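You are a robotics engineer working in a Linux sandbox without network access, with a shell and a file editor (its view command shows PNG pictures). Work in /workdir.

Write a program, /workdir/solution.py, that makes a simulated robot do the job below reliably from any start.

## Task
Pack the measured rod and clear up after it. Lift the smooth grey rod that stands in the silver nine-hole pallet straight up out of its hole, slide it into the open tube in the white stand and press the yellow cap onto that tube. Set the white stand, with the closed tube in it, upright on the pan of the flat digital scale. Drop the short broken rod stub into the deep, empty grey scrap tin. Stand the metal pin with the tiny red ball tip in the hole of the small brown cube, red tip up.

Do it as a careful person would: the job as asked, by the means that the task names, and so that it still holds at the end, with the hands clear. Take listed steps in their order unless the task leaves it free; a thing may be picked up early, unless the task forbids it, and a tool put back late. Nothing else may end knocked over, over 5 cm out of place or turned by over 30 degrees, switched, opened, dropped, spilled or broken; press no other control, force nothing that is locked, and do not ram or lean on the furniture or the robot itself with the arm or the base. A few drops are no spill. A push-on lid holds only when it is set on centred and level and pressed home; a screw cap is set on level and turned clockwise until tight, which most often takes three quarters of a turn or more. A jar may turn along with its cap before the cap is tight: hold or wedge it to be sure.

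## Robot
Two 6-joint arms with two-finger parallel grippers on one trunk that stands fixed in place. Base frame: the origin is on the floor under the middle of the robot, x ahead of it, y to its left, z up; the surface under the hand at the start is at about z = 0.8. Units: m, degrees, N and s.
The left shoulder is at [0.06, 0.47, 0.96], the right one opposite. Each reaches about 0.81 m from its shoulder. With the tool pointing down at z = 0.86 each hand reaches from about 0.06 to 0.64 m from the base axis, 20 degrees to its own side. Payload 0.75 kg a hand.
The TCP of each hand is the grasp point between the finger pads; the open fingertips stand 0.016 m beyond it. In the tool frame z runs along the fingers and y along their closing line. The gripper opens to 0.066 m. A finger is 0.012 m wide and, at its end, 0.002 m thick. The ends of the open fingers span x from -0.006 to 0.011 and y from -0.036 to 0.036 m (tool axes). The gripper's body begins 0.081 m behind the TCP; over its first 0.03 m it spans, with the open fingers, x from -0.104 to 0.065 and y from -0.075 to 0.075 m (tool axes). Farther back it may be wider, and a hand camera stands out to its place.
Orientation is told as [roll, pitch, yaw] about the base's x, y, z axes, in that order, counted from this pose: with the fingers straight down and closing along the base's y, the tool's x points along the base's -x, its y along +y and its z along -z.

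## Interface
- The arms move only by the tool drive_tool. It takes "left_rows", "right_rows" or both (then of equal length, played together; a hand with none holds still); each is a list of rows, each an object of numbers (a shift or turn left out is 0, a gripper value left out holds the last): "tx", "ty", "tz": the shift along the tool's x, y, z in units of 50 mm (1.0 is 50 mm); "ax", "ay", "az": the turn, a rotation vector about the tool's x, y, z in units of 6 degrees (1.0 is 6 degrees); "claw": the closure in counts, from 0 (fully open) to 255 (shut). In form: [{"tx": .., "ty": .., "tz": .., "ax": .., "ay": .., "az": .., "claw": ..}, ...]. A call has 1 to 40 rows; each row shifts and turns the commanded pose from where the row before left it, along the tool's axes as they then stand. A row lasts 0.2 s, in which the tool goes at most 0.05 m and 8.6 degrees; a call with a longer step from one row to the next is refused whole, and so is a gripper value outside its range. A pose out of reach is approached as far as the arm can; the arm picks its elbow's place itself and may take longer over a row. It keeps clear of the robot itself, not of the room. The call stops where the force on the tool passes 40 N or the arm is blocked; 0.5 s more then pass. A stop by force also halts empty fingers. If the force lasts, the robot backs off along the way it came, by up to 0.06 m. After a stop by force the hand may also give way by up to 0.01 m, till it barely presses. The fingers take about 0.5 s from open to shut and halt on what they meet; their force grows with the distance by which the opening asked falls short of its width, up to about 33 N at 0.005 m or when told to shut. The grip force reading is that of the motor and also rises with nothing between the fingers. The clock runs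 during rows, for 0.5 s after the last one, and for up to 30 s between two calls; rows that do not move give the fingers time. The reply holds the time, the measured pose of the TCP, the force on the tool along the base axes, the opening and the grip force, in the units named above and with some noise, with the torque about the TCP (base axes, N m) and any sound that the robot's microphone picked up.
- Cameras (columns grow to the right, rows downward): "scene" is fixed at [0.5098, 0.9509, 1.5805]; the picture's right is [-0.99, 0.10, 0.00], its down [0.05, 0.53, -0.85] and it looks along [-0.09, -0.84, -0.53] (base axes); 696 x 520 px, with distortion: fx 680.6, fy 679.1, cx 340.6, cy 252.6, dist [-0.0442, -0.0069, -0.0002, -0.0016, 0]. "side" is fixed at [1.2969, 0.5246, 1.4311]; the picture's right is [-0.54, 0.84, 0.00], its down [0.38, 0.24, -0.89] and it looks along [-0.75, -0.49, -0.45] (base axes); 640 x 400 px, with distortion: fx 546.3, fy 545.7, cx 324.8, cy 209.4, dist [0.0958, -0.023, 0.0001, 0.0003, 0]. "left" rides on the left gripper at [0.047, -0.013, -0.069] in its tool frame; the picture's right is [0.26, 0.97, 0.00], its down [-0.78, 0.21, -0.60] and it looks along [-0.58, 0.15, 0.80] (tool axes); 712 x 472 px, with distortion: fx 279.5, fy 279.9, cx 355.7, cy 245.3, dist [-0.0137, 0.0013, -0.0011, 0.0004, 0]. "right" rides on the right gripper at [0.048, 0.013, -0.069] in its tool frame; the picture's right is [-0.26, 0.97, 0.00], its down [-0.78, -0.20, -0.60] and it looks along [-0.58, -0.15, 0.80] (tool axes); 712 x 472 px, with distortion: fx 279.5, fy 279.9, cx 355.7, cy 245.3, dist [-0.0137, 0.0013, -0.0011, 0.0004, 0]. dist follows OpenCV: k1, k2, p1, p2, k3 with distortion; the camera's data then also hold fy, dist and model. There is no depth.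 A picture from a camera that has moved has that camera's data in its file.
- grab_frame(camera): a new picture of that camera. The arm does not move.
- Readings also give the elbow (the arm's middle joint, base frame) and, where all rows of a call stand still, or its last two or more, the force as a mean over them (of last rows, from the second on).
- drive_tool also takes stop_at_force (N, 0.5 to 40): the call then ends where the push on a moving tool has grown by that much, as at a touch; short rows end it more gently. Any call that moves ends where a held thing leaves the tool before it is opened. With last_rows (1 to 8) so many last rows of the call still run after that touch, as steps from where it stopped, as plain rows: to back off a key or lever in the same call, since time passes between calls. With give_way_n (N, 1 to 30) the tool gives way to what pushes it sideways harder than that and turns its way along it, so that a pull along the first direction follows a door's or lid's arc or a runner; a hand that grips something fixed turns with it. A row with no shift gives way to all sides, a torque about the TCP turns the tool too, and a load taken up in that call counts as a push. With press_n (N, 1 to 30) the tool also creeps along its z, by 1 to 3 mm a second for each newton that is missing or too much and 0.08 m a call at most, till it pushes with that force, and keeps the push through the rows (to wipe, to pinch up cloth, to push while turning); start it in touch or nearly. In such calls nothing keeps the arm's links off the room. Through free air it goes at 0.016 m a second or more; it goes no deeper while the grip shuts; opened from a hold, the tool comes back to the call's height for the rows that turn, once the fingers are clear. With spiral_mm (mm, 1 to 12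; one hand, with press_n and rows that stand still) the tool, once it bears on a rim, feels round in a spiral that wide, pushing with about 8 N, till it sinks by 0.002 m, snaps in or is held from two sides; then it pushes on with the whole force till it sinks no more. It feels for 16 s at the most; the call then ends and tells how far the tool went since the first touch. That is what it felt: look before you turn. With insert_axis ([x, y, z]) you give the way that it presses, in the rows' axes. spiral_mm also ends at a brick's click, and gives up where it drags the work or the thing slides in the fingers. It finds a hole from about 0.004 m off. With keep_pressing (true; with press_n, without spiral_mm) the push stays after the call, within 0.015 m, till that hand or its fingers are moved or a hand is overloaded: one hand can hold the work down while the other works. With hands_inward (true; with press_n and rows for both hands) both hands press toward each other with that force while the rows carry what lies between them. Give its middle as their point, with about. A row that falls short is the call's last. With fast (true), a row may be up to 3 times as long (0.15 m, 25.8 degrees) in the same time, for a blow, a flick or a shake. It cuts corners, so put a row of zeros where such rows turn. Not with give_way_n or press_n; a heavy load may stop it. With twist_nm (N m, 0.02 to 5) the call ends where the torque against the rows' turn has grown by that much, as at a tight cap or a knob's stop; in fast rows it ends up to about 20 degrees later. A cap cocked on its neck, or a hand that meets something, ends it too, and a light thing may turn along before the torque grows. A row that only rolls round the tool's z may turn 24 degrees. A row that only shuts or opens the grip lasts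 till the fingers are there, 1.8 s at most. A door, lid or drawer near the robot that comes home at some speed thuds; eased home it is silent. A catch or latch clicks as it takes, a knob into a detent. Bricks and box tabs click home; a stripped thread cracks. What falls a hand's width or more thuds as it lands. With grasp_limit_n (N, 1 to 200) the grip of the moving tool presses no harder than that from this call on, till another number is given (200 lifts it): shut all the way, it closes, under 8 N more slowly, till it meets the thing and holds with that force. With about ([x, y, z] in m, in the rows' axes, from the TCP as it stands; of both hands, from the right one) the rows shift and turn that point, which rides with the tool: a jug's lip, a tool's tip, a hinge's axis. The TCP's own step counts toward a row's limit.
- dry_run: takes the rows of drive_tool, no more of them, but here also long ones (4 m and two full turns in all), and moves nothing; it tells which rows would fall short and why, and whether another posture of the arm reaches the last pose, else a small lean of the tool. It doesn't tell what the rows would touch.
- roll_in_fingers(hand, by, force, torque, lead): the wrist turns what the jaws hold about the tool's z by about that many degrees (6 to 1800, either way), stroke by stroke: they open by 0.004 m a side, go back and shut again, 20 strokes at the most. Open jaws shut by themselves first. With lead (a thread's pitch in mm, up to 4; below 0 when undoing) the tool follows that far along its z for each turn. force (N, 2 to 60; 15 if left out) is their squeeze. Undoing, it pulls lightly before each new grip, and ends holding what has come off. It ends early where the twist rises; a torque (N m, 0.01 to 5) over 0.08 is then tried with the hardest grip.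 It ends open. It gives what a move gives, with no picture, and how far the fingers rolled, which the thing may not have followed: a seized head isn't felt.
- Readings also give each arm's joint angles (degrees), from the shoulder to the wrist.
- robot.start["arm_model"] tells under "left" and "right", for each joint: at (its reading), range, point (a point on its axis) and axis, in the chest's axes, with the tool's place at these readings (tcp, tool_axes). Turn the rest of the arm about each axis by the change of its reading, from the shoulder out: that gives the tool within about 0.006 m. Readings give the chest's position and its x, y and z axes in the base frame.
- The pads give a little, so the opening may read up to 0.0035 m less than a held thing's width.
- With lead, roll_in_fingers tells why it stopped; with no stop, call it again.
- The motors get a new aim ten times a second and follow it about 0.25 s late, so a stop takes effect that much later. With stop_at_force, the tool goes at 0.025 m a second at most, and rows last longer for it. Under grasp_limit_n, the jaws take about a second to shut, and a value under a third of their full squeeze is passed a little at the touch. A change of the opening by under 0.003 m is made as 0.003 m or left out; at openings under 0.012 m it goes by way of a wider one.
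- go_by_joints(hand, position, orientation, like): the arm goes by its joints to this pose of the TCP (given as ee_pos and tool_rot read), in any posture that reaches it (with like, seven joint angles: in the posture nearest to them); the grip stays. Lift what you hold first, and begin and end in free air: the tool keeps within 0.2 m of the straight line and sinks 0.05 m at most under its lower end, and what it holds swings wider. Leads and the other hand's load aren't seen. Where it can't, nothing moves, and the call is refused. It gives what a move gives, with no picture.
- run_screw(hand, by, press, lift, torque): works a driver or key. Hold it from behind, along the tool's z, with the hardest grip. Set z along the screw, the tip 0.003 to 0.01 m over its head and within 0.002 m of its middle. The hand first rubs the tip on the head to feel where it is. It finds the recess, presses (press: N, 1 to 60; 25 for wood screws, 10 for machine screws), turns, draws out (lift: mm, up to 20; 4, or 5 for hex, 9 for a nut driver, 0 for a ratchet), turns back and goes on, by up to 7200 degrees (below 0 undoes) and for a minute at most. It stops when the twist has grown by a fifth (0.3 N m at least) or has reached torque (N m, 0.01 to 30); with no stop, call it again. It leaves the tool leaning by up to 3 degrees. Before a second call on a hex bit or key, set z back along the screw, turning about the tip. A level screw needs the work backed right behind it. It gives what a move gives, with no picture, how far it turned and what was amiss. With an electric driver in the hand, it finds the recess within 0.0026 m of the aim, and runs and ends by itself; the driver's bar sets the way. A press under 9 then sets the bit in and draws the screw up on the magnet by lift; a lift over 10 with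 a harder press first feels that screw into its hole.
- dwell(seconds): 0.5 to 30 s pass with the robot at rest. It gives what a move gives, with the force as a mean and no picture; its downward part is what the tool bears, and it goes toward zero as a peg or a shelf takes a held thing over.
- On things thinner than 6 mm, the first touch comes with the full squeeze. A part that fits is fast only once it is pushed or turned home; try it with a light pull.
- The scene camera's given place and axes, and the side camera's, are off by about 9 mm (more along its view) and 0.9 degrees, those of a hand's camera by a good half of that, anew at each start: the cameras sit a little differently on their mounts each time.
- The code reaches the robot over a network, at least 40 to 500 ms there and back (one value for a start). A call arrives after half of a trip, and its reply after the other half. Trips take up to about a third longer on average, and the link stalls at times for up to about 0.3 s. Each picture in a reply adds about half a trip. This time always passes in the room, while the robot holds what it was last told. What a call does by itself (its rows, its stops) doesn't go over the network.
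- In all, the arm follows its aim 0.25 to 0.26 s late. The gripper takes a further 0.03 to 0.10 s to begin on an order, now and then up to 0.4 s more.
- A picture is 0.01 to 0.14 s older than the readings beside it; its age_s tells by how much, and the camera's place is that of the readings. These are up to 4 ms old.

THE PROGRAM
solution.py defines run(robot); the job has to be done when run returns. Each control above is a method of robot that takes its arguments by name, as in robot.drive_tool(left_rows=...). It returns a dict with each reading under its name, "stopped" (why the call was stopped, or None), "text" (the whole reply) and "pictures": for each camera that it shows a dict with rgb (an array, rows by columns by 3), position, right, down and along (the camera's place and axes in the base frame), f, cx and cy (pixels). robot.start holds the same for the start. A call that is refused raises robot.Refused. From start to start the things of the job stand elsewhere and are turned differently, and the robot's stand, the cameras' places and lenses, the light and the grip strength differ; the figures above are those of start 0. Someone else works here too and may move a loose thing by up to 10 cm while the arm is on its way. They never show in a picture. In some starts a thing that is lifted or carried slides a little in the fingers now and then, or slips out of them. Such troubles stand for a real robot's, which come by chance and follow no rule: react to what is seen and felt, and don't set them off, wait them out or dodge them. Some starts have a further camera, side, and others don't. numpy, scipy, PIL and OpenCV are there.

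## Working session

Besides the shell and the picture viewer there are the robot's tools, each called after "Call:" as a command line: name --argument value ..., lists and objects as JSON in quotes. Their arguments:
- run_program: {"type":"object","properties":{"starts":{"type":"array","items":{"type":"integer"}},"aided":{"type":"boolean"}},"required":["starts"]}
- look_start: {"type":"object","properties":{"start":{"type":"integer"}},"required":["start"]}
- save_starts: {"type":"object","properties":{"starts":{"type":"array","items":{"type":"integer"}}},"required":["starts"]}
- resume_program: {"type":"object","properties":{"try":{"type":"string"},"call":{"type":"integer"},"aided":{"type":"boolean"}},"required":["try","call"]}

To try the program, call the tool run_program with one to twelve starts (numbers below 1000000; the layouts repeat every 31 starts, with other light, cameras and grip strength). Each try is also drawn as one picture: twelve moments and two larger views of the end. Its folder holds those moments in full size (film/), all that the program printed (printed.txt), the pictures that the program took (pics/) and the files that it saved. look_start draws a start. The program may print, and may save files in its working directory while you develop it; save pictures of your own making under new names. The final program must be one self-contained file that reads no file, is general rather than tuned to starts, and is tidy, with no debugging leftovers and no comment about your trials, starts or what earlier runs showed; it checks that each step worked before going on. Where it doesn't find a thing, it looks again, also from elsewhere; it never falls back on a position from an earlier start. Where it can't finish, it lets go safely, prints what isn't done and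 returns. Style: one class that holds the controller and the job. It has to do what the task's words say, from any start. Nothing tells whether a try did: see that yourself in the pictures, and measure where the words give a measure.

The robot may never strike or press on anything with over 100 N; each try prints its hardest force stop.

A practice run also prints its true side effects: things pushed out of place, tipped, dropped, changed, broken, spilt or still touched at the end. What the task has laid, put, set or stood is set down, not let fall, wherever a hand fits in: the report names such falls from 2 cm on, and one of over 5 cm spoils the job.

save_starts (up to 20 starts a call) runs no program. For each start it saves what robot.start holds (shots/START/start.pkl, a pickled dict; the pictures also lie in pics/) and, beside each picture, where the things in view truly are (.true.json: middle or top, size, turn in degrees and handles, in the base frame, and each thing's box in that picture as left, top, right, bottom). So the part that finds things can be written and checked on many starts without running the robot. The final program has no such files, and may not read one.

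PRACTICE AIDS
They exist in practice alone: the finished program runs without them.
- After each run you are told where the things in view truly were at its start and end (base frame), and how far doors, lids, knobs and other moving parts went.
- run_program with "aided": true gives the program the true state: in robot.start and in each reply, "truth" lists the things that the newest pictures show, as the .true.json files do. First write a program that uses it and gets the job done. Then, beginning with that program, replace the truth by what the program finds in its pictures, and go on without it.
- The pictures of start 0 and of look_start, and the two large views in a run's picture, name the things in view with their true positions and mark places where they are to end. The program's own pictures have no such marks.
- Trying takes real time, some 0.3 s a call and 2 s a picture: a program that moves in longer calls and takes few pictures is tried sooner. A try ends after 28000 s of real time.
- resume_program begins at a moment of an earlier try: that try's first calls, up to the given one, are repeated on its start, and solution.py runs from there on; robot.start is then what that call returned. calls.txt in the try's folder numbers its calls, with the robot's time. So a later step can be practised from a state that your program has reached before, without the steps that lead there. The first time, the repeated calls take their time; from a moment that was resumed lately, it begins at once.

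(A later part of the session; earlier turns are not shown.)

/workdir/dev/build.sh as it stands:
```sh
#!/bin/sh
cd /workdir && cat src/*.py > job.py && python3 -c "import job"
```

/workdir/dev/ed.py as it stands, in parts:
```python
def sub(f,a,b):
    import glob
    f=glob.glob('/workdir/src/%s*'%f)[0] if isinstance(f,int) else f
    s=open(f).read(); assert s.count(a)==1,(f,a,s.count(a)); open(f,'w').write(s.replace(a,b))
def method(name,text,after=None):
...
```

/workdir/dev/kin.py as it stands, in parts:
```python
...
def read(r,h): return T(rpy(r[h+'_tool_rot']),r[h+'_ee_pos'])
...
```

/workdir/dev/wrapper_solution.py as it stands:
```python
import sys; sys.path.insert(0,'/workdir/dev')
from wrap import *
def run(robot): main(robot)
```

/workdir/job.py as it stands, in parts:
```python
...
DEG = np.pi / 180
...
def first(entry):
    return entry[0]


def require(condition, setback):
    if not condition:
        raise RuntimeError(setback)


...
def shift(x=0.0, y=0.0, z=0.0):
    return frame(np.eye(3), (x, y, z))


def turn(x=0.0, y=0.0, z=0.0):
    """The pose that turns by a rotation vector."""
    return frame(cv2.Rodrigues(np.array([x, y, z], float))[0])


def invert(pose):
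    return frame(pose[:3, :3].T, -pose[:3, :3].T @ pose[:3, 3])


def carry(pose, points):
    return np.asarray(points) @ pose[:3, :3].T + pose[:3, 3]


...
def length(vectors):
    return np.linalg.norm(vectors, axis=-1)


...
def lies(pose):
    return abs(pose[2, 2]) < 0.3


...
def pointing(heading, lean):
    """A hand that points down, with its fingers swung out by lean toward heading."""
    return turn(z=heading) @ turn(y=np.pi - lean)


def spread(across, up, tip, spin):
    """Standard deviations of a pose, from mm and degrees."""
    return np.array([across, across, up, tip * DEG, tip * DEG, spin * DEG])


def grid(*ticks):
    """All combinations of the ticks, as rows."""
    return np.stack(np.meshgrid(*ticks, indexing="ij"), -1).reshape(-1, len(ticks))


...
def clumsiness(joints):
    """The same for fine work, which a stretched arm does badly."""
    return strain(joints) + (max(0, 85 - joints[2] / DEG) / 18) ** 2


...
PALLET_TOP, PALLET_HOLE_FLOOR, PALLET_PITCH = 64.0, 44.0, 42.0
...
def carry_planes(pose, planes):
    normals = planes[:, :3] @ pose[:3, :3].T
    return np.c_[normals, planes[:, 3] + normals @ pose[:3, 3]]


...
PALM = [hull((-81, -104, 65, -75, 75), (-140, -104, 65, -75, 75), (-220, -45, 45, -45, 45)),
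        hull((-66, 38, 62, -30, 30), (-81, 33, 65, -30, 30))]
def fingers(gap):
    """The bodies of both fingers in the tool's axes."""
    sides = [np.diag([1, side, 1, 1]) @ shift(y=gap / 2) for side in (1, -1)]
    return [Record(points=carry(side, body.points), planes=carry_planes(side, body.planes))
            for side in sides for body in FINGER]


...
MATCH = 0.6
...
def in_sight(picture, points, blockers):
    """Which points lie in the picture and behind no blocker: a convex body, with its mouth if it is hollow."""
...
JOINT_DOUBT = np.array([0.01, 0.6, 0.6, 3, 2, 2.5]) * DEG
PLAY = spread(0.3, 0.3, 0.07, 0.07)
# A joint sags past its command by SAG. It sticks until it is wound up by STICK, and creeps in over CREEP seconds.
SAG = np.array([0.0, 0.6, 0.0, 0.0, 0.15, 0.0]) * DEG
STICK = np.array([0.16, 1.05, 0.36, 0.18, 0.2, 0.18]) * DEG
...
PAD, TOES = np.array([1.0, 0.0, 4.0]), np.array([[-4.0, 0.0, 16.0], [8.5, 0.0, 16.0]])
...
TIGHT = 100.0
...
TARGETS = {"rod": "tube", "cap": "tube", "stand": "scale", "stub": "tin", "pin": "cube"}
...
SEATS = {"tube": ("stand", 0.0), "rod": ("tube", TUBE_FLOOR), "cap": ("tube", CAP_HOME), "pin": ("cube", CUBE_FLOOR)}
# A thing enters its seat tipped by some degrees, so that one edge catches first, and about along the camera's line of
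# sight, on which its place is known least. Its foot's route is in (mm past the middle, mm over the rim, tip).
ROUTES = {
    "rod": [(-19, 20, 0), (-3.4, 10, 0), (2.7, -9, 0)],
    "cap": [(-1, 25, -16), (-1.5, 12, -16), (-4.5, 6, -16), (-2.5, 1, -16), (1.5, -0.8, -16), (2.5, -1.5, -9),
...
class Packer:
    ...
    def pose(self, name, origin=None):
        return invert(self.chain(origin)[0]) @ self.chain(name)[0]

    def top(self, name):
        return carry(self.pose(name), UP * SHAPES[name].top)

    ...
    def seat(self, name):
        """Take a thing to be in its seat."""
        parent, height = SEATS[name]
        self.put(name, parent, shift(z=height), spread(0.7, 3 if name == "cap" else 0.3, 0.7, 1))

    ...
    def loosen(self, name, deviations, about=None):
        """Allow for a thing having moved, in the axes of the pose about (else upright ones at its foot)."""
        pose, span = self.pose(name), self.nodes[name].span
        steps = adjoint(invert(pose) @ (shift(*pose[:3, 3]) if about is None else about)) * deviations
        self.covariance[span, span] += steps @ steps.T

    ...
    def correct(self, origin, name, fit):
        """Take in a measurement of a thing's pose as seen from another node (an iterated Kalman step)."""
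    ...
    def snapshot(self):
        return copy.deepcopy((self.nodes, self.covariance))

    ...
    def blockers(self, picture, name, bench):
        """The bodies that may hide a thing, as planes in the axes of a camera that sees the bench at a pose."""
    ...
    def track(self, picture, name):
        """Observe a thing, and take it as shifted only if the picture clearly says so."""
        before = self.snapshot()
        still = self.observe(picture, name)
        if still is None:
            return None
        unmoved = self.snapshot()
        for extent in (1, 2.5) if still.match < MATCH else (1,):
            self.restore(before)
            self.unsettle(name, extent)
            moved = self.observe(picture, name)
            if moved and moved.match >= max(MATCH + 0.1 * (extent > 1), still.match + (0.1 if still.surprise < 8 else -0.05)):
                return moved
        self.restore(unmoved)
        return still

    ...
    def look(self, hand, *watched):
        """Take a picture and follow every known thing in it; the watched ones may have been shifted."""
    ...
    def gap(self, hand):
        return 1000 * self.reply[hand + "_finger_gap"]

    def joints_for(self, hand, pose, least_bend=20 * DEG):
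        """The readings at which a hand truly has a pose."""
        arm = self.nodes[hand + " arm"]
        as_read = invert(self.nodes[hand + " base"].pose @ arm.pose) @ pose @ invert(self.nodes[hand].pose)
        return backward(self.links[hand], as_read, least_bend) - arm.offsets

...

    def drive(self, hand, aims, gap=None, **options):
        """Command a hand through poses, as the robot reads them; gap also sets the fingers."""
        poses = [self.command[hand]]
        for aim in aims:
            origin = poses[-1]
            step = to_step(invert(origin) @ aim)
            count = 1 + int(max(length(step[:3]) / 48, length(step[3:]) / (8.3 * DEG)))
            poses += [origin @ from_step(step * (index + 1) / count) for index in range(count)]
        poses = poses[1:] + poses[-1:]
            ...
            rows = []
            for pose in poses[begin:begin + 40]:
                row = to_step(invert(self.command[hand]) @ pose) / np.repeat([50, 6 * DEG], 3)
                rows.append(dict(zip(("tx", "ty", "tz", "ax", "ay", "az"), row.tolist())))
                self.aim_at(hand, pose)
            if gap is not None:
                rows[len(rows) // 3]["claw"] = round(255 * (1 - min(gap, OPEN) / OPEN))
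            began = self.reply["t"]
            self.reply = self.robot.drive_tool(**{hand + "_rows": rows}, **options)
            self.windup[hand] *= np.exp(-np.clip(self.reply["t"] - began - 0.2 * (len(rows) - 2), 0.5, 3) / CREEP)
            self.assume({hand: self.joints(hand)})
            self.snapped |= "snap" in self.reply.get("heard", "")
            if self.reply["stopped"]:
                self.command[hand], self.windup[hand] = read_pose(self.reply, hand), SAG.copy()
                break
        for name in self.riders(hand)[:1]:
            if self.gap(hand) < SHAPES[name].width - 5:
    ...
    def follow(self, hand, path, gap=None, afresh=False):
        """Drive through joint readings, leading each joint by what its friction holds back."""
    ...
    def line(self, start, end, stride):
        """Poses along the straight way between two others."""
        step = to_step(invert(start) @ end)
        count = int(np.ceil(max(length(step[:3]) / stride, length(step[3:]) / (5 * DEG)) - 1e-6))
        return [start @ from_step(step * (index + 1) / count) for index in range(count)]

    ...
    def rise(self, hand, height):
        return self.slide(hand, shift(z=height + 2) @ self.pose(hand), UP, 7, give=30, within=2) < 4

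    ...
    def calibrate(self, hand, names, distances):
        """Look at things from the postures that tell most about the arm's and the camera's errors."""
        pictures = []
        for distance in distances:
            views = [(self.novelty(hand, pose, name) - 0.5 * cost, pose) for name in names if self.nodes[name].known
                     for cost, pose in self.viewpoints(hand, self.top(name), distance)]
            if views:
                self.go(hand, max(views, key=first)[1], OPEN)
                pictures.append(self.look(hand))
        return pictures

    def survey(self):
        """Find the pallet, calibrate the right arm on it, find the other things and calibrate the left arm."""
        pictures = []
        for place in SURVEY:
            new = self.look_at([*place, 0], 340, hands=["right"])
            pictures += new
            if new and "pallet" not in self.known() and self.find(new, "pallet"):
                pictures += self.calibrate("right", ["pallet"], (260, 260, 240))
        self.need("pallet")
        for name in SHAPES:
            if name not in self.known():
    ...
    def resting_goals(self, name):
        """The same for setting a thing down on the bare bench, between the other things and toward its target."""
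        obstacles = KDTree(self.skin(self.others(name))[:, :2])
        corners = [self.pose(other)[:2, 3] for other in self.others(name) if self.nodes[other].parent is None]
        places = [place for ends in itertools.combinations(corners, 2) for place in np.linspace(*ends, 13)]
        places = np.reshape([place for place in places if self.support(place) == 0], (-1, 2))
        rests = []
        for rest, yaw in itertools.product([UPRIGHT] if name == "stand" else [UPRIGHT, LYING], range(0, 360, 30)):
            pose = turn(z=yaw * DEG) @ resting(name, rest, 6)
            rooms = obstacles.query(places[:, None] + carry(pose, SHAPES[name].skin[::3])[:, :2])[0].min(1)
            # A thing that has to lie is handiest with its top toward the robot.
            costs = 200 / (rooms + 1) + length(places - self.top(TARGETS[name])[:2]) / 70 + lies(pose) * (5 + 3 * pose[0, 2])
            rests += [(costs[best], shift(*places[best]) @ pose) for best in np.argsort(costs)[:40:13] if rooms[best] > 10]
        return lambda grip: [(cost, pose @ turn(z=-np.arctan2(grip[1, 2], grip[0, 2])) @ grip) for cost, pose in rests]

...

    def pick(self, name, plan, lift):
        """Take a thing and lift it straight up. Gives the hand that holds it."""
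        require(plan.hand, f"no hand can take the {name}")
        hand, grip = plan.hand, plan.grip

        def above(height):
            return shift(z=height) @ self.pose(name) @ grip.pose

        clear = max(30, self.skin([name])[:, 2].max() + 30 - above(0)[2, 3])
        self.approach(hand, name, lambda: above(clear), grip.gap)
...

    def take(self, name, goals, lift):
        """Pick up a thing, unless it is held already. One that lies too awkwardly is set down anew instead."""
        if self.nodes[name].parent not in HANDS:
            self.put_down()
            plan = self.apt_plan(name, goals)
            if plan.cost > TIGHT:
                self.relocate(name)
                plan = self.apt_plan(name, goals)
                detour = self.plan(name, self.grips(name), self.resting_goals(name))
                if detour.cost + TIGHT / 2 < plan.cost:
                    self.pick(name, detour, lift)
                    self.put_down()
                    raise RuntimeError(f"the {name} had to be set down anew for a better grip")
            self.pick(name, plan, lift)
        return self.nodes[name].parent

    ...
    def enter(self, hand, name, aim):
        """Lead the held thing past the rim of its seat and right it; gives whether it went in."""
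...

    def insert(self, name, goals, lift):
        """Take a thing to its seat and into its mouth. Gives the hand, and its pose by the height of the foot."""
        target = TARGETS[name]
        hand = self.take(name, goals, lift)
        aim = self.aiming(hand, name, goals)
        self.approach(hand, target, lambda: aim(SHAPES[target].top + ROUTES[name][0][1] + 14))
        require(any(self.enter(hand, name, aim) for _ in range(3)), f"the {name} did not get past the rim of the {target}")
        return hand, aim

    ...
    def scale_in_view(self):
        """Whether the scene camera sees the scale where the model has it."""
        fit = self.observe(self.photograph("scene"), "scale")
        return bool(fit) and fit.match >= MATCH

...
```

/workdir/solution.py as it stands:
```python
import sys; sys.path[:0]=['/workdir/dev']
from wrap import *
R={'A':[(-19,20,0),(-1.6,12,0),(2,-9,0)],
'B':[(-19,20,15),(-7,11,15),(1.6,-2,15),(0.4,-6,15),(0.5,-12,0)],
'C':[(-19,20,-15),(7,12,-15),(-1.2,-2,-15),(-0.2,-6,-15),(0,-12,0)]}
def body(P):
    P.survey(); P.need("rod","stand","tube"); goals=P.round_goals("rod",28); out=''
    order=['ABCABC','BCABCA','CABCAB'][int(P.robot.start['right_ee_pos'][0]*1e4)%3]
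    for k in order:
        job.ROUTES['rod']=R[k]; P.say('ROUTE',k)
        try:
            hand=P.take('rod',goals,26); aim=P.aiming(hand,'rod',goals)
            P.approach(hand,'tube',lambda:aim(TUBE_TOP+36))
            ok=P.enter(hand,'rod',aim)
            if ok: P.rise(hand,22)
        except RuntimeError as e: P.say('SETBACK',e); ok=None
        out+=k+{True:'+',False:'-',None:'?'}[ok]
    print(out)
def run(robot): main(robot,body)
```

```bash
cd /workdir/dev; cat troubles.py; cat wrap.py; cat sm; ./py troubles.py 019 020 021 022 023 024 028 2>&1 | cut -c1-200 | head -50
```

```text
"slips, force stops, and things that moved while no hand was near"
from show import *
for pat in sys.argv[1:]:
  for d in sorted(glob.glob('/workdir/runs/%s_*'%pat)):
    try: C=pickle.load(open(d+'/calls.pkl','rb'))['calls']
    except Exception: continue
    last={a['name']:np.array(a['centre'])*1000 for a in pickle.load(open(d+'/start.pkl','rb')).get('truth') or [] if 'centre' in a}; out=[]; near={}
    for n,k,x,r in C:
        h='right' if 'right_rows' in x else 'left'
        if r.get('stopped'): out.append('%d t%.0f %s z%.0f'%(n,r['t'],'LEFT-TOOL' if 'left the tool' in r['stopped'] else 'force %s %s'%(h[0],np.array(r[h+'_joint angles'])[[1,3,5]].astype(int)),1000*r[h+'_ee_pos'][2]-800))
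        for m,c in last.items(): near[m]=min([near.get(m,1e9)]+[length(1000*np.array(r[g+'_ee_pos'])-c) for g in HANDS])
        for a in r.get('truth') or []:
            if 'centre' not in a: continue
            m=a['name']; c=np.array(a['centre'])*1000
            if m in last and length(c-last[m])>12 and near[m]>60 and 'tube' not in m.split()[-1] and (near[m]>110 or m not in('tube cap','carbide rod blank')): out.append('%d t%.0f %s moved %s near %.0f'%(n,r['t'],m,(c-last[m]).astype(int),near[m]))
            last[m]=c; near[m]=min(length(1000*np.array(r[g+'_ee_pos'])-c) for g in HANDS)
    if out: print(d.split('/')[-1],'; '.join(out[:7]))
"dev wrapper: logs calls and saves snapshots"
import sys,time,pickle,os,traceback,shutil
sys.path[:0]=['/workdir','/workdir/dev']
from ov import *
np.set_printoptions(precision=1,suppress=True,linewidth=220)
F=lambda v:'['+' '.join('%.1f'%x for x in v)+']'
U6=np.array([1,1,1,DEG,DEG,DEG])
class Dev(Packer):
    def __init__(s,robot):
        s.f=open('log.txt','w'); s.n=0; s.np=0; s.depth=0; s.calls=[]; os.makedirs('s',exist_ok=True); shutil.copy('/workdir/job.py','job_used.py')
        class Proxy:
            start=robot.start; Refused=robot.Refused
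            def __getattr__(p,k):
                def f(**a):
                    r=getattr(robot,k)(**a); s.n+=1
                    if k=='grab_frame': s.shot=r
                    else:
                        s.calls.append((s.n,k,a,r))
                        if r.get('stopped'): s.say('STOPPED',r['stopped'],loud=True)
                        for key in r:
                            if not key.startswith(('left','right','chest','stop')) and key not in('t','stopped','text','pictures','truth'): s.say('NOTE',key,r[key],loud=True)
                    return r
                return f
        super().__init__(Proxy())
        pickle.dump({k:v for k,v in robot.start.items()},open('start.pkl','wb'))
    def say(s,*a,loud=False):
        print('%3d'%s.n+' '*s.depth,*a,file=s.f,flush=True)
    def drive(s,hand,aims,gap=None,**o):
        ok=super().drive(hand,aims,gap,**o); P=s.pose(hand); x=''
        if getattr(s,'goal',None) and s.goal[0]==hand: x='miss '+F(Packer.miss(s,*s.goal)@turn(z=s.joints(hand)[0])[:3,:3])+' rot '+F(to_step(invert(P)@s.goal[1])[3:]/DEG)
        s.say('.',hand[0],len(aims),F(P[:3,3]),'lag',F((s.command[hand]-read_pose(s.reply,hand))[:3,3]),'gap %.1f'%s.gap(hand),'Fz %.0f'%s.reply[hand+'_force'][2],x,o or '')
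        return ok
    def photograph(s,hand):
        p=super().photograph(hand); s.np+=1; p.no=s.np; s.pic=p; shot=s.shot['pictures'][hand]
        s.rec=dict(shot={**shot,'rgb':cv2.imencode('.png',shot['rgb'])[1]},hand=hand,reply=s.reply,before=s.snapshot(),truth=s.shot.get('truth'),call=s.n,command=dict(s.command))
        s.dump(); return p
    def dump(s):
        s.rec['after']=s.snapshot(); s.rec['matches']={n:f.match for n,f in getattr(s.pic,'fits',{}).items()}
        pickle.dump(s.rec,open('s/%03d.pkl'%s.np,'wb'))
    def look(s,hand,*a,**k):
        p=super().look(hand,*a,**k); s.dump()
        s.say('PIC',p.no,hand[0],' '.join('%s %.2f%s'%(n,f.match,'!%.0f'%f.surprise if f.surprise>12 else '') for n,f in p.fits.items()),' '.join('| %s in hand %s ax %s'%(n,F(s.nodes[n].pose[:3,3]),F([np.arctan2(-s.nodes[n].pose[0,2],-s.nodes[n].pose[2,2])/DEG,s.nodes[n].pose[1,2]/DEG])) for n in s.riders(hand)[:1]))
        return p
    def state(s):
        s.say('STATE',' '.join('%s%s'%(n,F(centre(s,n))) for n in s.known()))
def traced(name):
    def f(s,*a,**k):
        s.say('>',name,*[x for x in a if isinstance(x,(str,int,float))]); s.depth+=1; old=getattr(s,'goal',None); t=time.process_time()
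        if name in('steer','slide'): i=2 if name=='steer' else 4; s.goal=(a[0],a[1],a[i] if len(a)>i else k.get('point',PAD))
        try: r=getattr(Packer,name)(s,*a,**k)
        finally: s.depth-=1; s.goal=old
        if name=='confirm': s.say('< confirm',bool(r))
        elif isinstance(r,(bool,np.bool_,float,str)) or r is None and name not in('calibrate','park'): s.say('<',name,'%.1f'%r if isinstance(r,float) else r,'cpu %.1f'%(time.process_time()-t) if time.process_time()-t>1.5 else '')
        if name in('pick','enter') or name=='release' and a[1]=='stand': s.say('JOINTS',name,a[name!='pick'],np.round(s.joints(r if name=='pick' else a[0])/DEG).astype(int))
        if name=='plan': s.say('JOINTS plan',a[0],r.hand and r.hand[0],'%.1f'%r.cost,*(['h%s g%d rel%.0f roll%.0f'%(getattr(r.grip,'height',''),r.grip.gap,np.arctan2(-r.grip.pose[2,0],-r.grip.pose[2,2])/DEG,(s.pose(a[0])@r.grip.pose)[2,1]/DEG)] if r.hand else []),'%.0fs'%(time.process_time()-t))
        if s.depth==0: s.state()
        return r
    return f
QUIET='explain appearance is_scenery evidence grips label lookers look_from sweep watch apt_grips apt_plan resting_goals take withdraw relax seat middle shows aiming insert free_places check approach lineage others top unsettle track overlaps relief done need attempt put_down expect aim_at foot rise marks_in_sight best_goal round_grips round_goals attach centre_in_hand drive follow line glide nudge miss joints gap joints_for add_node chain relative pose known riders put loosen assume correct snapshot restore blockers observe photograph look bench_map support guesses options skin crowding viewpoints novelty travel park work go look_at'.split()
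for name,v in list(vars(Packer).items()):
    if callable(v) and name[0]!='_' and name not in QUIET and name not in vars(Dev) and not isinstance(v,staticmethod): setattr(Dev,name,traced(name))
def main(robot,body=lambda P:P.work()):
    P=Dev(robot); job.print=lambda m:P.say('SETBACK',m[9:]) if m.startswith('Setback') else print(m[:20])
    try: body(P)
    except Exception: traceback.print_exc(file=P.f); print(traceback.format_exc()[-80:])
    finally:
        P.say('END t',P.reply['t'],'cpu %.0f'%time.process_time()); pickle.dump(dict(calls=P.calls,final=P.snapshot()),open('calls.pkl','wb'))
def resume(robot,run,pic,body):
    "go on from the state after picture pic of an earlier run (resume_program at that picture's call)"
    a,b=run.split('_'); run='/workdir/runs/%03d_start%s'%(int(a),b); d=pickle.load(open(run+'/s/%03d.pkl'%pic,'rb'))
    class R:
        start=pickle.load(open(run+'/start.pkl','rb'))
        def __getattr__(s,k): return getattr(robot,k)
    def go(P):
        P.reply,P.command=d['reply'],dict(d['command']); P.restore(d['after']); import show; show.with_album(P,'%s_%s'%(a,b)); body(P)
    main(R(),go)
def dropping(names,seed=0):
    "let go of each of the things once, early in its first travel"
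    names=list(names); rng=np.random.default_rng(seed)
    def follow(s,hand,path,gap=None,afresh=False):
        held=s.riders(hand)[:1]
        if afresh and held and held[0] in names:
            names.remove(held[0]); k=1+int(rng.uniform(.05,.6)*len(path)); Packer.follow(s,hand,path[:k],gap,afresh)
            s.say('DROP',held[0],F(centre(s,held[0]))); s.drive(hand,[],SHAPES[held[0]].width+3.5); s.drive(hand,[shift(z=25*(held[0]=='stand'))@s.command[hand]]); s.drive(hand,[],0); path=path[k:] or path[-1:]
        return Packer.follow(s,hand,path,gap,afresh)
    Dev.follow=follow
def start_number(robot):
    K=pickle.load(open('/workdir/dev/keys.pkl','rb')); return int(np.argmin(length(K-robot.start['pictures']['scene']['position'])))
def edge_drop(far):
    "let the stand slip on its way, so that the hand stops about far mm from its start"
    F0=Dev.follow; todo=[1]
    def follow(s,hand,path,gap=None,afresh=False):
        if afresh and todo and s.riders(hand)[:1]==['stand']:
            todo.clear(); Y=[forward(s.links[hand],q)[0][1,3]-read_pose(s.reply,hand)[1,3] for q in path]; k=int(np.argmin(np.abs(np.array(Y)-far))); R=s.robot
            class H:
                Refused=R.Refused
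                def drive_tool(h,**a):
                    rows=a[hand+'_rows']; rows[-3]['claw']=60; rows[-2]['claw']=255; s.robot=R; return R.drive_tool(**a)
            s.robot=H(); s.say('DROP stand at',round(Y[k])); Packer.follow(s,hand,path[:k+1],gap,afresh); path=path[k+1:]
        return F0(s,hand,path,gap,afresh)
    Dev.follow=follow
#!/bin/bash
for d in /workdir/runs/$1_*; do echo -n "${d##*start}: "; grep "SETBACK\|DROP\|STOPPED\|< enter\|> enter\|> search" $d/log.txt | tr -s ' ' | sed 's/^ //; s/STOPPED.*(\(.\).* hand): the \([a-z]*\).*/STOP-\1-\2/; s/SETBACK the //; s/[0-9]* > enter [a-z]* //; s/ < enter True/+/; s/ < enter False/-/; s/> search/S/' | uniq -f1 | cut -c1-60 | paste -sd'|' | sed 's/\(rod\|cap\|pin\)|/\1 /g; s/ |/|/g'; done
019_start10 311 t538 LEFT-TOOL z83; 347 t617 LEFT-TOOL z82
019_start14 479 t801 carbide scrap tin moved [69 17  0] near 106
019_start16 59 t164 LEFT-TOOL z205
019_start8 301 t460 force r [45 62 52] z60; 411 t648 force r [43 65 45] z60; 523 t837 force r [46 60 47] z65; 524 t839 force r [46 59 51] z67; 609 t1003 ruby tipped master pin moved [-19 -31 -64] near
020_start14 348 t553 force r [29 80 48] z105
020_start18 227 t426 tube stand moved [12 12  0] near 87
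020_start8 496 t694 force r [30 78 48] z111
021_start18 1 t343 carbide rod blank moved [ 32 126 -34] near 271; 1 t343 tube cap moved [ 22  49 250] near 259
022_start18 1 t342 carbide rod blank moved [ 31 126 -34] near 125; 1 t342 tube cap moved [126 -25 102] near 164
023_start21 545 t1295 LEFT-TOOL z133
023_start23 325 t500 LEFT-TOOL z86; 497 t1137 broken rod stub moved [ 15  -6 -11] near 113
023_start28 146 t288 tube cap moved [-62  63 -16] near 169
023_start30 64 t170 carbide rod blank moved [  9 -19  -9] near 234
023_start32 200 t368 force r [35 69 73] z135; 209 t384 force r [36 64 74] z134; 237 t416 force r [37 67 74] z134; 493 t776 tube cap moved [37 -6 -1] near 115
024_start40 233 t475 carbide scrap tin moved [70 -3  0] near 86; 247 t495 LEFT-TOOL z127
024_start44 244 t418 ruby tipped master pin moved [ 19 -56 -65] near 110
024_start45 162 t351 LEFT-TOOL z80
028_start58 167 t277 force r [17 99 47] z105
028_start59 180 t333 carbide scrap tin moved [87 18  0] near 105
028_start69 230 t405 force r [57 48 23] z58
```

```bash
cd /workdir/dev; cat ed.py; cat > t9.py <<'E'
from ed import *
sub(40,'''# A thing enters its seat tipped by some degrees, so that one edge catches first, and about along the camera's line of
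# sight, on which its place is known least. Its foot's route is in (mm past the middle, mm over the rim, tip).
''','''# A thing enters its seat on a slant and tipped by some degrees, so that one edge catches first. The route of its foot
# is in (mm past the seat's middle as seen from the camera, mm over the rim, degrees of tip away from the camera).
''')
sub(40,'"rod": [(-19, 20, 0), (-3.4, 10, 0), (2.7, -9, 0)],','"rod": [(-28, 19, -15), (6.5, 12, -15), (-1.5, -2, -15), (-0.2, -6, -15), (0, -12, 0)],')
sub(60,'''        self.look(hand)
        require(self.rise(hand, lift), f"the {name} did not come up")
        return hand
''','''        self.look(hand)
        self.lift(hand, name, self.pose(name)[2, 3] + lift)
        return hand

    def lift(self, hand, name, level):
        """Raise a held thing until its foot is seen at a level; it may slide down in the fingers meanwhile."""
        for _ in range(3):
            self.rise(hand, level - self.pose(name)[2, 3])
            self.look(hand, name)
            if self.pose(name)[2, 3] > level - 3:
                return
        raise RuntimeError(f"the {name} did not come up")
''')
sub(60,'def pick(self, name, plan, lift):\n        """Take a thing and lift it straight up.','def pick(self, name, plan, rise):\n        """Take a thing and lift it straight up.')
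sub(60,'self.pose(name)[2, 3] + lift)','self.pose(name)[2, 3] + rise)')
sub(60,'def take(self, name, goals, lift):','def take(self, name, goals, rise):')
sub(60,'self.pick(name, detour, lift)','self.pick(name, detour, rise)')
sub(60,'self.pick(name, plan, lift)','self.pick(name, plan, rise)')
sub(60,'def insert(self, name, goals, lift):','def insert(self, name, goals, rise):')
sub(60,'hand = self.take(name, goals, lift)','hand = self.take(name, goals, rise)')
sub(50,'def drive(self, hand, aims, gap=None, **options):','def drive(self, hand, aims, gap=None):')
sub(50,'rows}, **options)','rows})')
E
./py t9.py; ./build.sh; cd ..; python3 - <<'E'
import ast,re,collections
s=open('job.py').read(); t=ast.parse(s)
names=[n.name for n in ast.walk(t) if isinstance(n,(ast.FunctionDef,ast.ClassDef))]+[x.id for n in t.body if isinstance(n,ast.Assign) for tg in n.targets for x in ast.walk(tg) if isinstance(x,ast.Name)]
used=collections.Counter([n.id for n in ast.walk(t) if isinstance(n,ast.Name) and isinstance(n.ctx,ast.Load)]+[n.attr for n in ast.walk(t) if isinstance(n,ast.Attribute)])
print([n for n in names if not used[n]])
for i,l in enumerate(s.split('\n'),1):
    if len(l)>120: print(i,len(l),l)
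E
python3 -m pyflakes job.py 2>&1 | head; python3 -m pycodestyle --max-line-length=120 job.py 2>&1 | head
```

```text
def sub(f,a,b):
    import glob
    f=glob.glob('/workdir/src/%s*'%f)[0] if isinstance(f,int) else f
    s=open(f).read(); assert s.count(a)==1,(f,a,s.count(a)); open(f,'w').write(s.replace(a,b))
def method(name,text,after=None):
    "replace (or add after another) a def in src"
    import glob,re
    for f in sorted(glob.glob('/workdir/src/*.py')):
        s=open(f).read(); m=re.search(r'^( *)def %s\(.*?\n(?=\n+(?:\1|)[^ \n]|\n*\Z)'%(after or name),s,re.S|re.M)
        if m:
            text=text.strip('\n')+'\n' if text else ''
            gap='\n' if m.group(1) else '\n\n'
            new=s[:m.end()]+gap+text+s[m.end():] if after else s[:m.start()]+text+s[m.end()+(0 if text else len(gap)):]
            open(f,'w').write(new); return
    raise KeyError(after or name)
['__init__']
626 123 LEANING = [(turn(y=82 * DEG), PALLET_TOP)] + [(turn(y=angle * DEG), 0.0) for angle in (79, 68, 59, 52, 46, 40, 35, 29, 21)]
791 121             bodies += [(bench @ self.pose(hand), [part], 5) for hand in HANDS for part in fingers(self.gap(hand)) + PALM]
792 122         return [[carry_planes(pose, part.planes + [0, 0, 0, margin]) for part in parts] for pose, parts, margin in bodies]
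805 121         seen = in_sight(picture, carry(view, marks[:, :3]), self.blockers(picture, name, view @ invert(self.pose(name))))
831 125             self.loosen(name, np.array([1, 0.1, 1, 0.1 * DEG, 5 * DEG, 0.1 * DEG]) * extent, self.pose(parent) @ shift(*PAD))
849 126             if moved and moved.match >= max(MATCH + 0.1 * (extent > 1), still.match + (0.1 if still.surprise < 8 else -0.05)):
1049 121         return self.follow(hand, [self.joints_for(hand, pose) for pose in self.line(self.pose(hand), goal, stride)], gap)
1116 131             poses = [pose @ turn(*np.cross(up, pose[2, :3])) for pose, up in zip(poses, np.linspace(start, goal, count)[:, 2, :3])]
1150 123             cost += 4 * np.exp((margin - room) / (1.5 * margin)) + TIGHT * (room < margin) if room > margin - 4 else np.inf
1178 123         """A list with a picture of a point, from another side than the earlier ones or along a line, if one can be had."""
1208 122                 gain = in_sight(lens, points, self.blockers(lens, name, bench)) * np.minimum(330 / length(points), 1) ** 5
1217 121         """Look for a thing around the place where it last was, and on all over the bench; check a find from close by."""
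1255 131         return name in picture.seen and (picture.fits[name].match > 0.75 or carrier in picture.seen or carrier not in picture.fits)
1322 123             angles = grid(np.arctan2(pose[1, 2], pose[0, 2]) / DEG + [0, 180], range(-24, 25, 12), range(-55, 60, 5)) * DEG
1351 121         """For a grip: a cost and the hand's poses (upright and tipped) with the thing's foot at a height in its seat."""
1353 121             poses = [shift(*self.top(TARGETS[name])[:2], height) @ turn(z=yaw * DEG) @ grip for yaw in range(0, 360, 15)]
1369 125             costs = 200 / (rooms + 1) + length(places - self.top(TARGETS[name])[:2]) / 70 + lies(pose) * (5 + 3 * pose[0, 2])
1370 123             rests += [(costs[best], shift(*places[best]) @ pose) for best in np.argsort(costs)[:40:13] if rooms[best] > 10]
1376 123         ranked = [(cost + max(clumsiness(self.joints_for(hand, pose)) for pose in poses), poses) for cost, *poses in goals]
1477 127         self.correct(hand, name, Record(view=view, weight=slopes.T @ slopes, pull=slopes.T @ carry(view, points)[:, 1] / -0.3))
1542 123         require(any(self.enter(hand, name, aim) for _ in range(3)), f"the {name} did not get past the rim of the {target}")
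1621 126             return [((x * x + y * y) / 20 ** 2 + 2 * np.sin(2 * yaw * DEG) ** 2, pan @ shift(x, y) @ turn(z=yaw * DEG) @ grip)
1633 124         require("scale" in self.look(hand, "stand").seen or not watched or self.scale_in_view(), "the scale has been moved")
1644 125             return [((height - 55) / 5, self.pose("tin") @ shift(z=height) @ pointing(heading * DEG, lean * DEG) @ shift(-2))
python3.13: No module named pyflakes
python3.13: No module named pycodestyle
```

```bash
cd /workdir/dev; cat > t9.py <<'E'
from ed import *
method('lift','''
    def lift(self, hand, name, level):
        """Raise a held thing until its foot is seen at a level; it may slide down in the fingers meanwhile."""
        for _ in range(3):
            require(self.rise(hand, level - self.pose(name)[2, 3]), f"the {name} did not come up")
            self.look(hand, name)
            if self.pose(name)[2, 3] > level - 3:
                break
''')
sub(40,'''LEANING = [(turn(y=82 * DEG), PALLET_TOP)] + [(turn(y=angle * DEG), 0.0) for angle in (79, 68, 59, 52, 46, 40, 35, 29, 21)]
''','''LEANING = [(turn(y=82 * DEG), PALLET_TOP),
           *[(turn(y=angle * DEG), 0.0) for angle in (79, 68, 59, 52, 46, 40, 35, 29, 21)]]
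''')
sub(40,'''            bodies += [(bench @ self.pose(hand), [part], 5) for hand in HANDS for part in fingers(self.gap(hand)) + PALM]
        return [[carry_planes(pose, part.planes + [0, 0, 0, margin]) for part in parts] for pose, parts, margin in bodies]
''','''            bodies += [(bench @ self.pose(hand), [part], 5)
                       for hand in HANDS for part in fingers(self.gap(hand)) + PALM]
        return [[carry_planes(pose, part.planes + [0, 0, 0, margin]) for part in parts]
                for pose, parts, margin in bodies]
''')
sub(40,'''        seen = in_sight(picture, carry(view, marks[:, :3]), self.blockers(picture, name, view @ invert(self.pose(name))))
''','''        blockers = self.blockers(picture, name, view @ invert(self.pose(name)))
        seen = in_sight(picture, carry(view, marks[:, :3]), blockers)
''')
sub(40,'''            self.loosen(name, np.array([1, 0.1, 1, 0.1 * DEG, 5 * DEG, 0.1 * DEG]) * extent, self.pose(parent) @ shift(*PAD))
''','''            self.loosen(name, PIVOTING * extent, self.pose(parent) @ shift(*PAD))
''')
sub(40,'''PLAY = spread(0.3, 0.3, 0.07, 0.07)
''','''PLAY = spread(0.3, 0.3, 0.07, 0.07)
PIVOTING = np.array([1, 0.1, 1, 0.1 * DEG, 5 * DEG, 0.1 * DEG])
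''')
sub(40,'''        unmoved = self.snapshot()
''','''        unmoved, rival = self.snapshot(), still.match + (0.1 if still.surprise < 8 else -0.05)
''')
sub(40,'''max(MATCH + 0.1 * (extent > 1), still.match + (0.1 if still.surprise < 8 else -0.05)):''','''max(MATCH + 0.1 * (extent > 1), rival):''')
sub(50,'''        return self.follow(hand, [self.joints_for(hand, pose) for pose in self.line(self.pose(hand), goal, stride)], gap)
''','''        path = self.line(self.pose(hand), goal, stride)
        return self.follow(hand, [self.joints_for(hand, pose) for pose in path], gap)
''')
sub(50,'''            poses = [pose @ turn(*np.cross(up, pose[2, :3])) for pose, up in zip(poses, np.linspace(start, goal, count)[:, 2, :3])]
''','''            ups = np.linspace(start[2, :3], goal[2, :3], count)
            poses = [pose @ turn(*np.cross(up, pose[2, :3])) for pose, up in zip(poses, ups)]
''')
sub(50,'''            cost += 4 * np.exp((margin - room) / (1.5 * margin)) + TIGHT * (room < margin) if room > margin - 4 else np.inf
''','''            if room <= margin - 4:
                return np.inf
            cost += 4 * np.exp((margin - room) / (1.5 * margin)) + TIGHT * (room < margin)
''')
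sub(50,'''"""A list with a picture of a point, from another side than the earlier ones or along a line, if one can be had."""''',
'''"""A list with one picture of a point, if any can be had: from a new side, and best along a line."""''')
sub(50,'''                gain = in_sight(lens, points, self.blockers(lens, name, bench)) * np.minimum(330 / length(points), 1) ** 5
''','''                sharpness = np.minimum(330 / length(points), 1) ** 5
                gain = sharpness * in_sight(lens, points, self.blockers(lens, name, bench))
''')
sub(50,'''"""Look for a thing around the place where it last was, and on all over the bench; check a find from close by."""''',
'''"""Look for a thing around its last place, and on all over the bench; check a find from close by."""''')
sub(50,'''        return name in picture.seen and (picture.fits[name].match > 0.75 or carrier in picture.seen or carrier not in picture.fits)
''','''        missing = carrier in picture.fits and carrier not in picture.seen
        return name in picture.seen and (picture.fits[name].match > 0.75 or not missing)
''')
sub(60,'''            angles = grid(np.arctan2(pose[1, 2], pose[0, 2]) / DEG + [0, 180], range(-24, 25, 12), range(-55, 60, 5)) * DEG
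''','''            lengthwise = np.arctan2(pose[1, 2], pose[0, 2]) / DEG + [0, 180]
            angles = grid(lengthwise, range(-24, 25, 12), range(-55, 60, 5)) * DEG
''')
sub(60,'''"""For a grip: a cost and the hand's poses (upright and tipped) with the thing's foot at a height in its seat."""''',
'''"""For a grip: costs and the hand's poses, upright and tipped, with a thing's foot at a height in its seat."""''')
sub(60,'''            poses = [shift(*self.top(TARGETS[name])[:2], height) @ turn(z=yaw * DEG) @ grip for yaw in range(0, 360, 15)]
''','''            seat = shift(*self.top(TARGETS[name])[:2], height)
            poses = [seat @ turn(z=yaw * DEG) @ grip for yaw in range(0, 360, 15)]
''')
sub(60,'''            # A thing that has to lie is handiest with its top toward the robot.
            costs = 200 / (rooms + 1) + length(places - self.top(TARGETS[name])[:2]) / 70 + lies(pose) * (5 + 3 * pose[0, 2])
            rests += [(costs[best], shift(*places[best]) @ pose) for best in np.argsort(costs)[:40:13] if rooms[best] > 10]
''','''            costs = 200 / (rooms + 1) + length(places - self.top(TARGETS[name])[:2]) / 70
            # A thing that has to lie is handiest with its top toward the robot.
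            costs += lies(pose) * (5 + 3 * pose[0, 2])
            rests += [(costs[best], shift(*places[best]) @ pose)
                      for best in np.argsort(costs)[:40:13] if rooms[best] > 10]
''')
sub(60,'''        ranked = [(cost + max(clumsiness(self.joints_for(hand, pose)) for pose in poses), poses) for cost, *poses in goals]
''','''        ranked = [(cost + max(clumsiness(self.joints_for(hand, pose)) for pose in poses), poses)
                  for cost, *poses in goals]
''')
sub(60,'''        self.correct(hand, name, Record(view=view, weight=slopes.T @ slopes, pull=slopes.T @ carry(view, points)[:, 1] / -0.3))
''','''        offsets = carry(view, points)[:, 1] / -0.3
        self.correct(hand, name, Record(view=view, weight=slopes.T @ slopes, pull=slopes.T @ offsets))
''')
sub(60,'''        require(any(self.enter(hand, name, aim) for _ in range(3)), f"the {name} did not get past the rim of the {target}")
''','''        entered = any(self.enter(hand, name, aim) for _ in range(3))
        require(entered, f"the {name} did not get past the rim of the {target}")
''')
sub(60,'''            return [((x * x + y * y) / 20 ** 2 + 2 * np.sin(2 * yaw * DEG) ** 2, pan @ shift(x, y) @ turn(z=yaw * DEG) @ grip)
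                    for x in (-20, -10, 0) for y in (-20, -10, 0, 10, 20) for yaw in range(0, 360, 15)]
''','''            return [((x * x + y * y) / 20 ** 2 + 2 * np.sin(2 * yaw) ** 2, pan @ shift(x, y) @ turn(z=yaw) @ grip)
                    for x, y, yaw in grid((-20, -10, 0), (-20, -10, 0, 10, 20), np.arange(0, 360, 15) * DEG)]
''')
sub(60,'''        require("scale" in self.look(hand, "stand").seen or not watched or self.scale_in_view(), "the scale has been moved")
''','''        unmoved = "scale" in self.look(hand, "stand").seen or not watched or self.scale_in_view()
        require(unmoved, "the scale has been moved")
''')
sub(60,'''            return [((height - 55) / 5, self.pose("tin") @ shift(z=height) @ pointing(heading * DEG, lean * DEG) @ shift(-2))
''','''            tin = self.pose("tin")
            return [((height - 55) / 5, tin @ shift(z=height) @ pointing(heading * DEG, lean * DEG) @ shift(-2))
''')
E
./py t9.py; ./build.sh; awk 'length>120' ../job.py; time ./fk 7 2>&1 | tail -5; cd ..; cp dev/wrapper_solution.py solution.py
```

```text
7: plan rod r 5.6 h84 g34 rel35 roll0 1s [25 22 86 5 37 -7] [ 33 42 49 8 55 -15] plan cap r 7.5 h18 g48 rel35 roll0 1s [ 55 45 72 -40 57 91] [36 45 56 -5 45 8] plan stand r 20.9 h g60 rel50 roll0 1s [ 46 47 71 -60 40 87] release stand [41 46 54 5 30 -7] plan stub l 9.3 h18 g30 rel50 roll0 1s [-55 55 61 49 26 -63] plan pin r 12.7 h44 g26 rel65 roll0 0s [ 37 48 51 -20 96 -52] [ 64 47 75 -59 91 126] t 0.0 cpu 7 
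real	0m7.478s
user	0m7.328s
sys	0m0.073s
```

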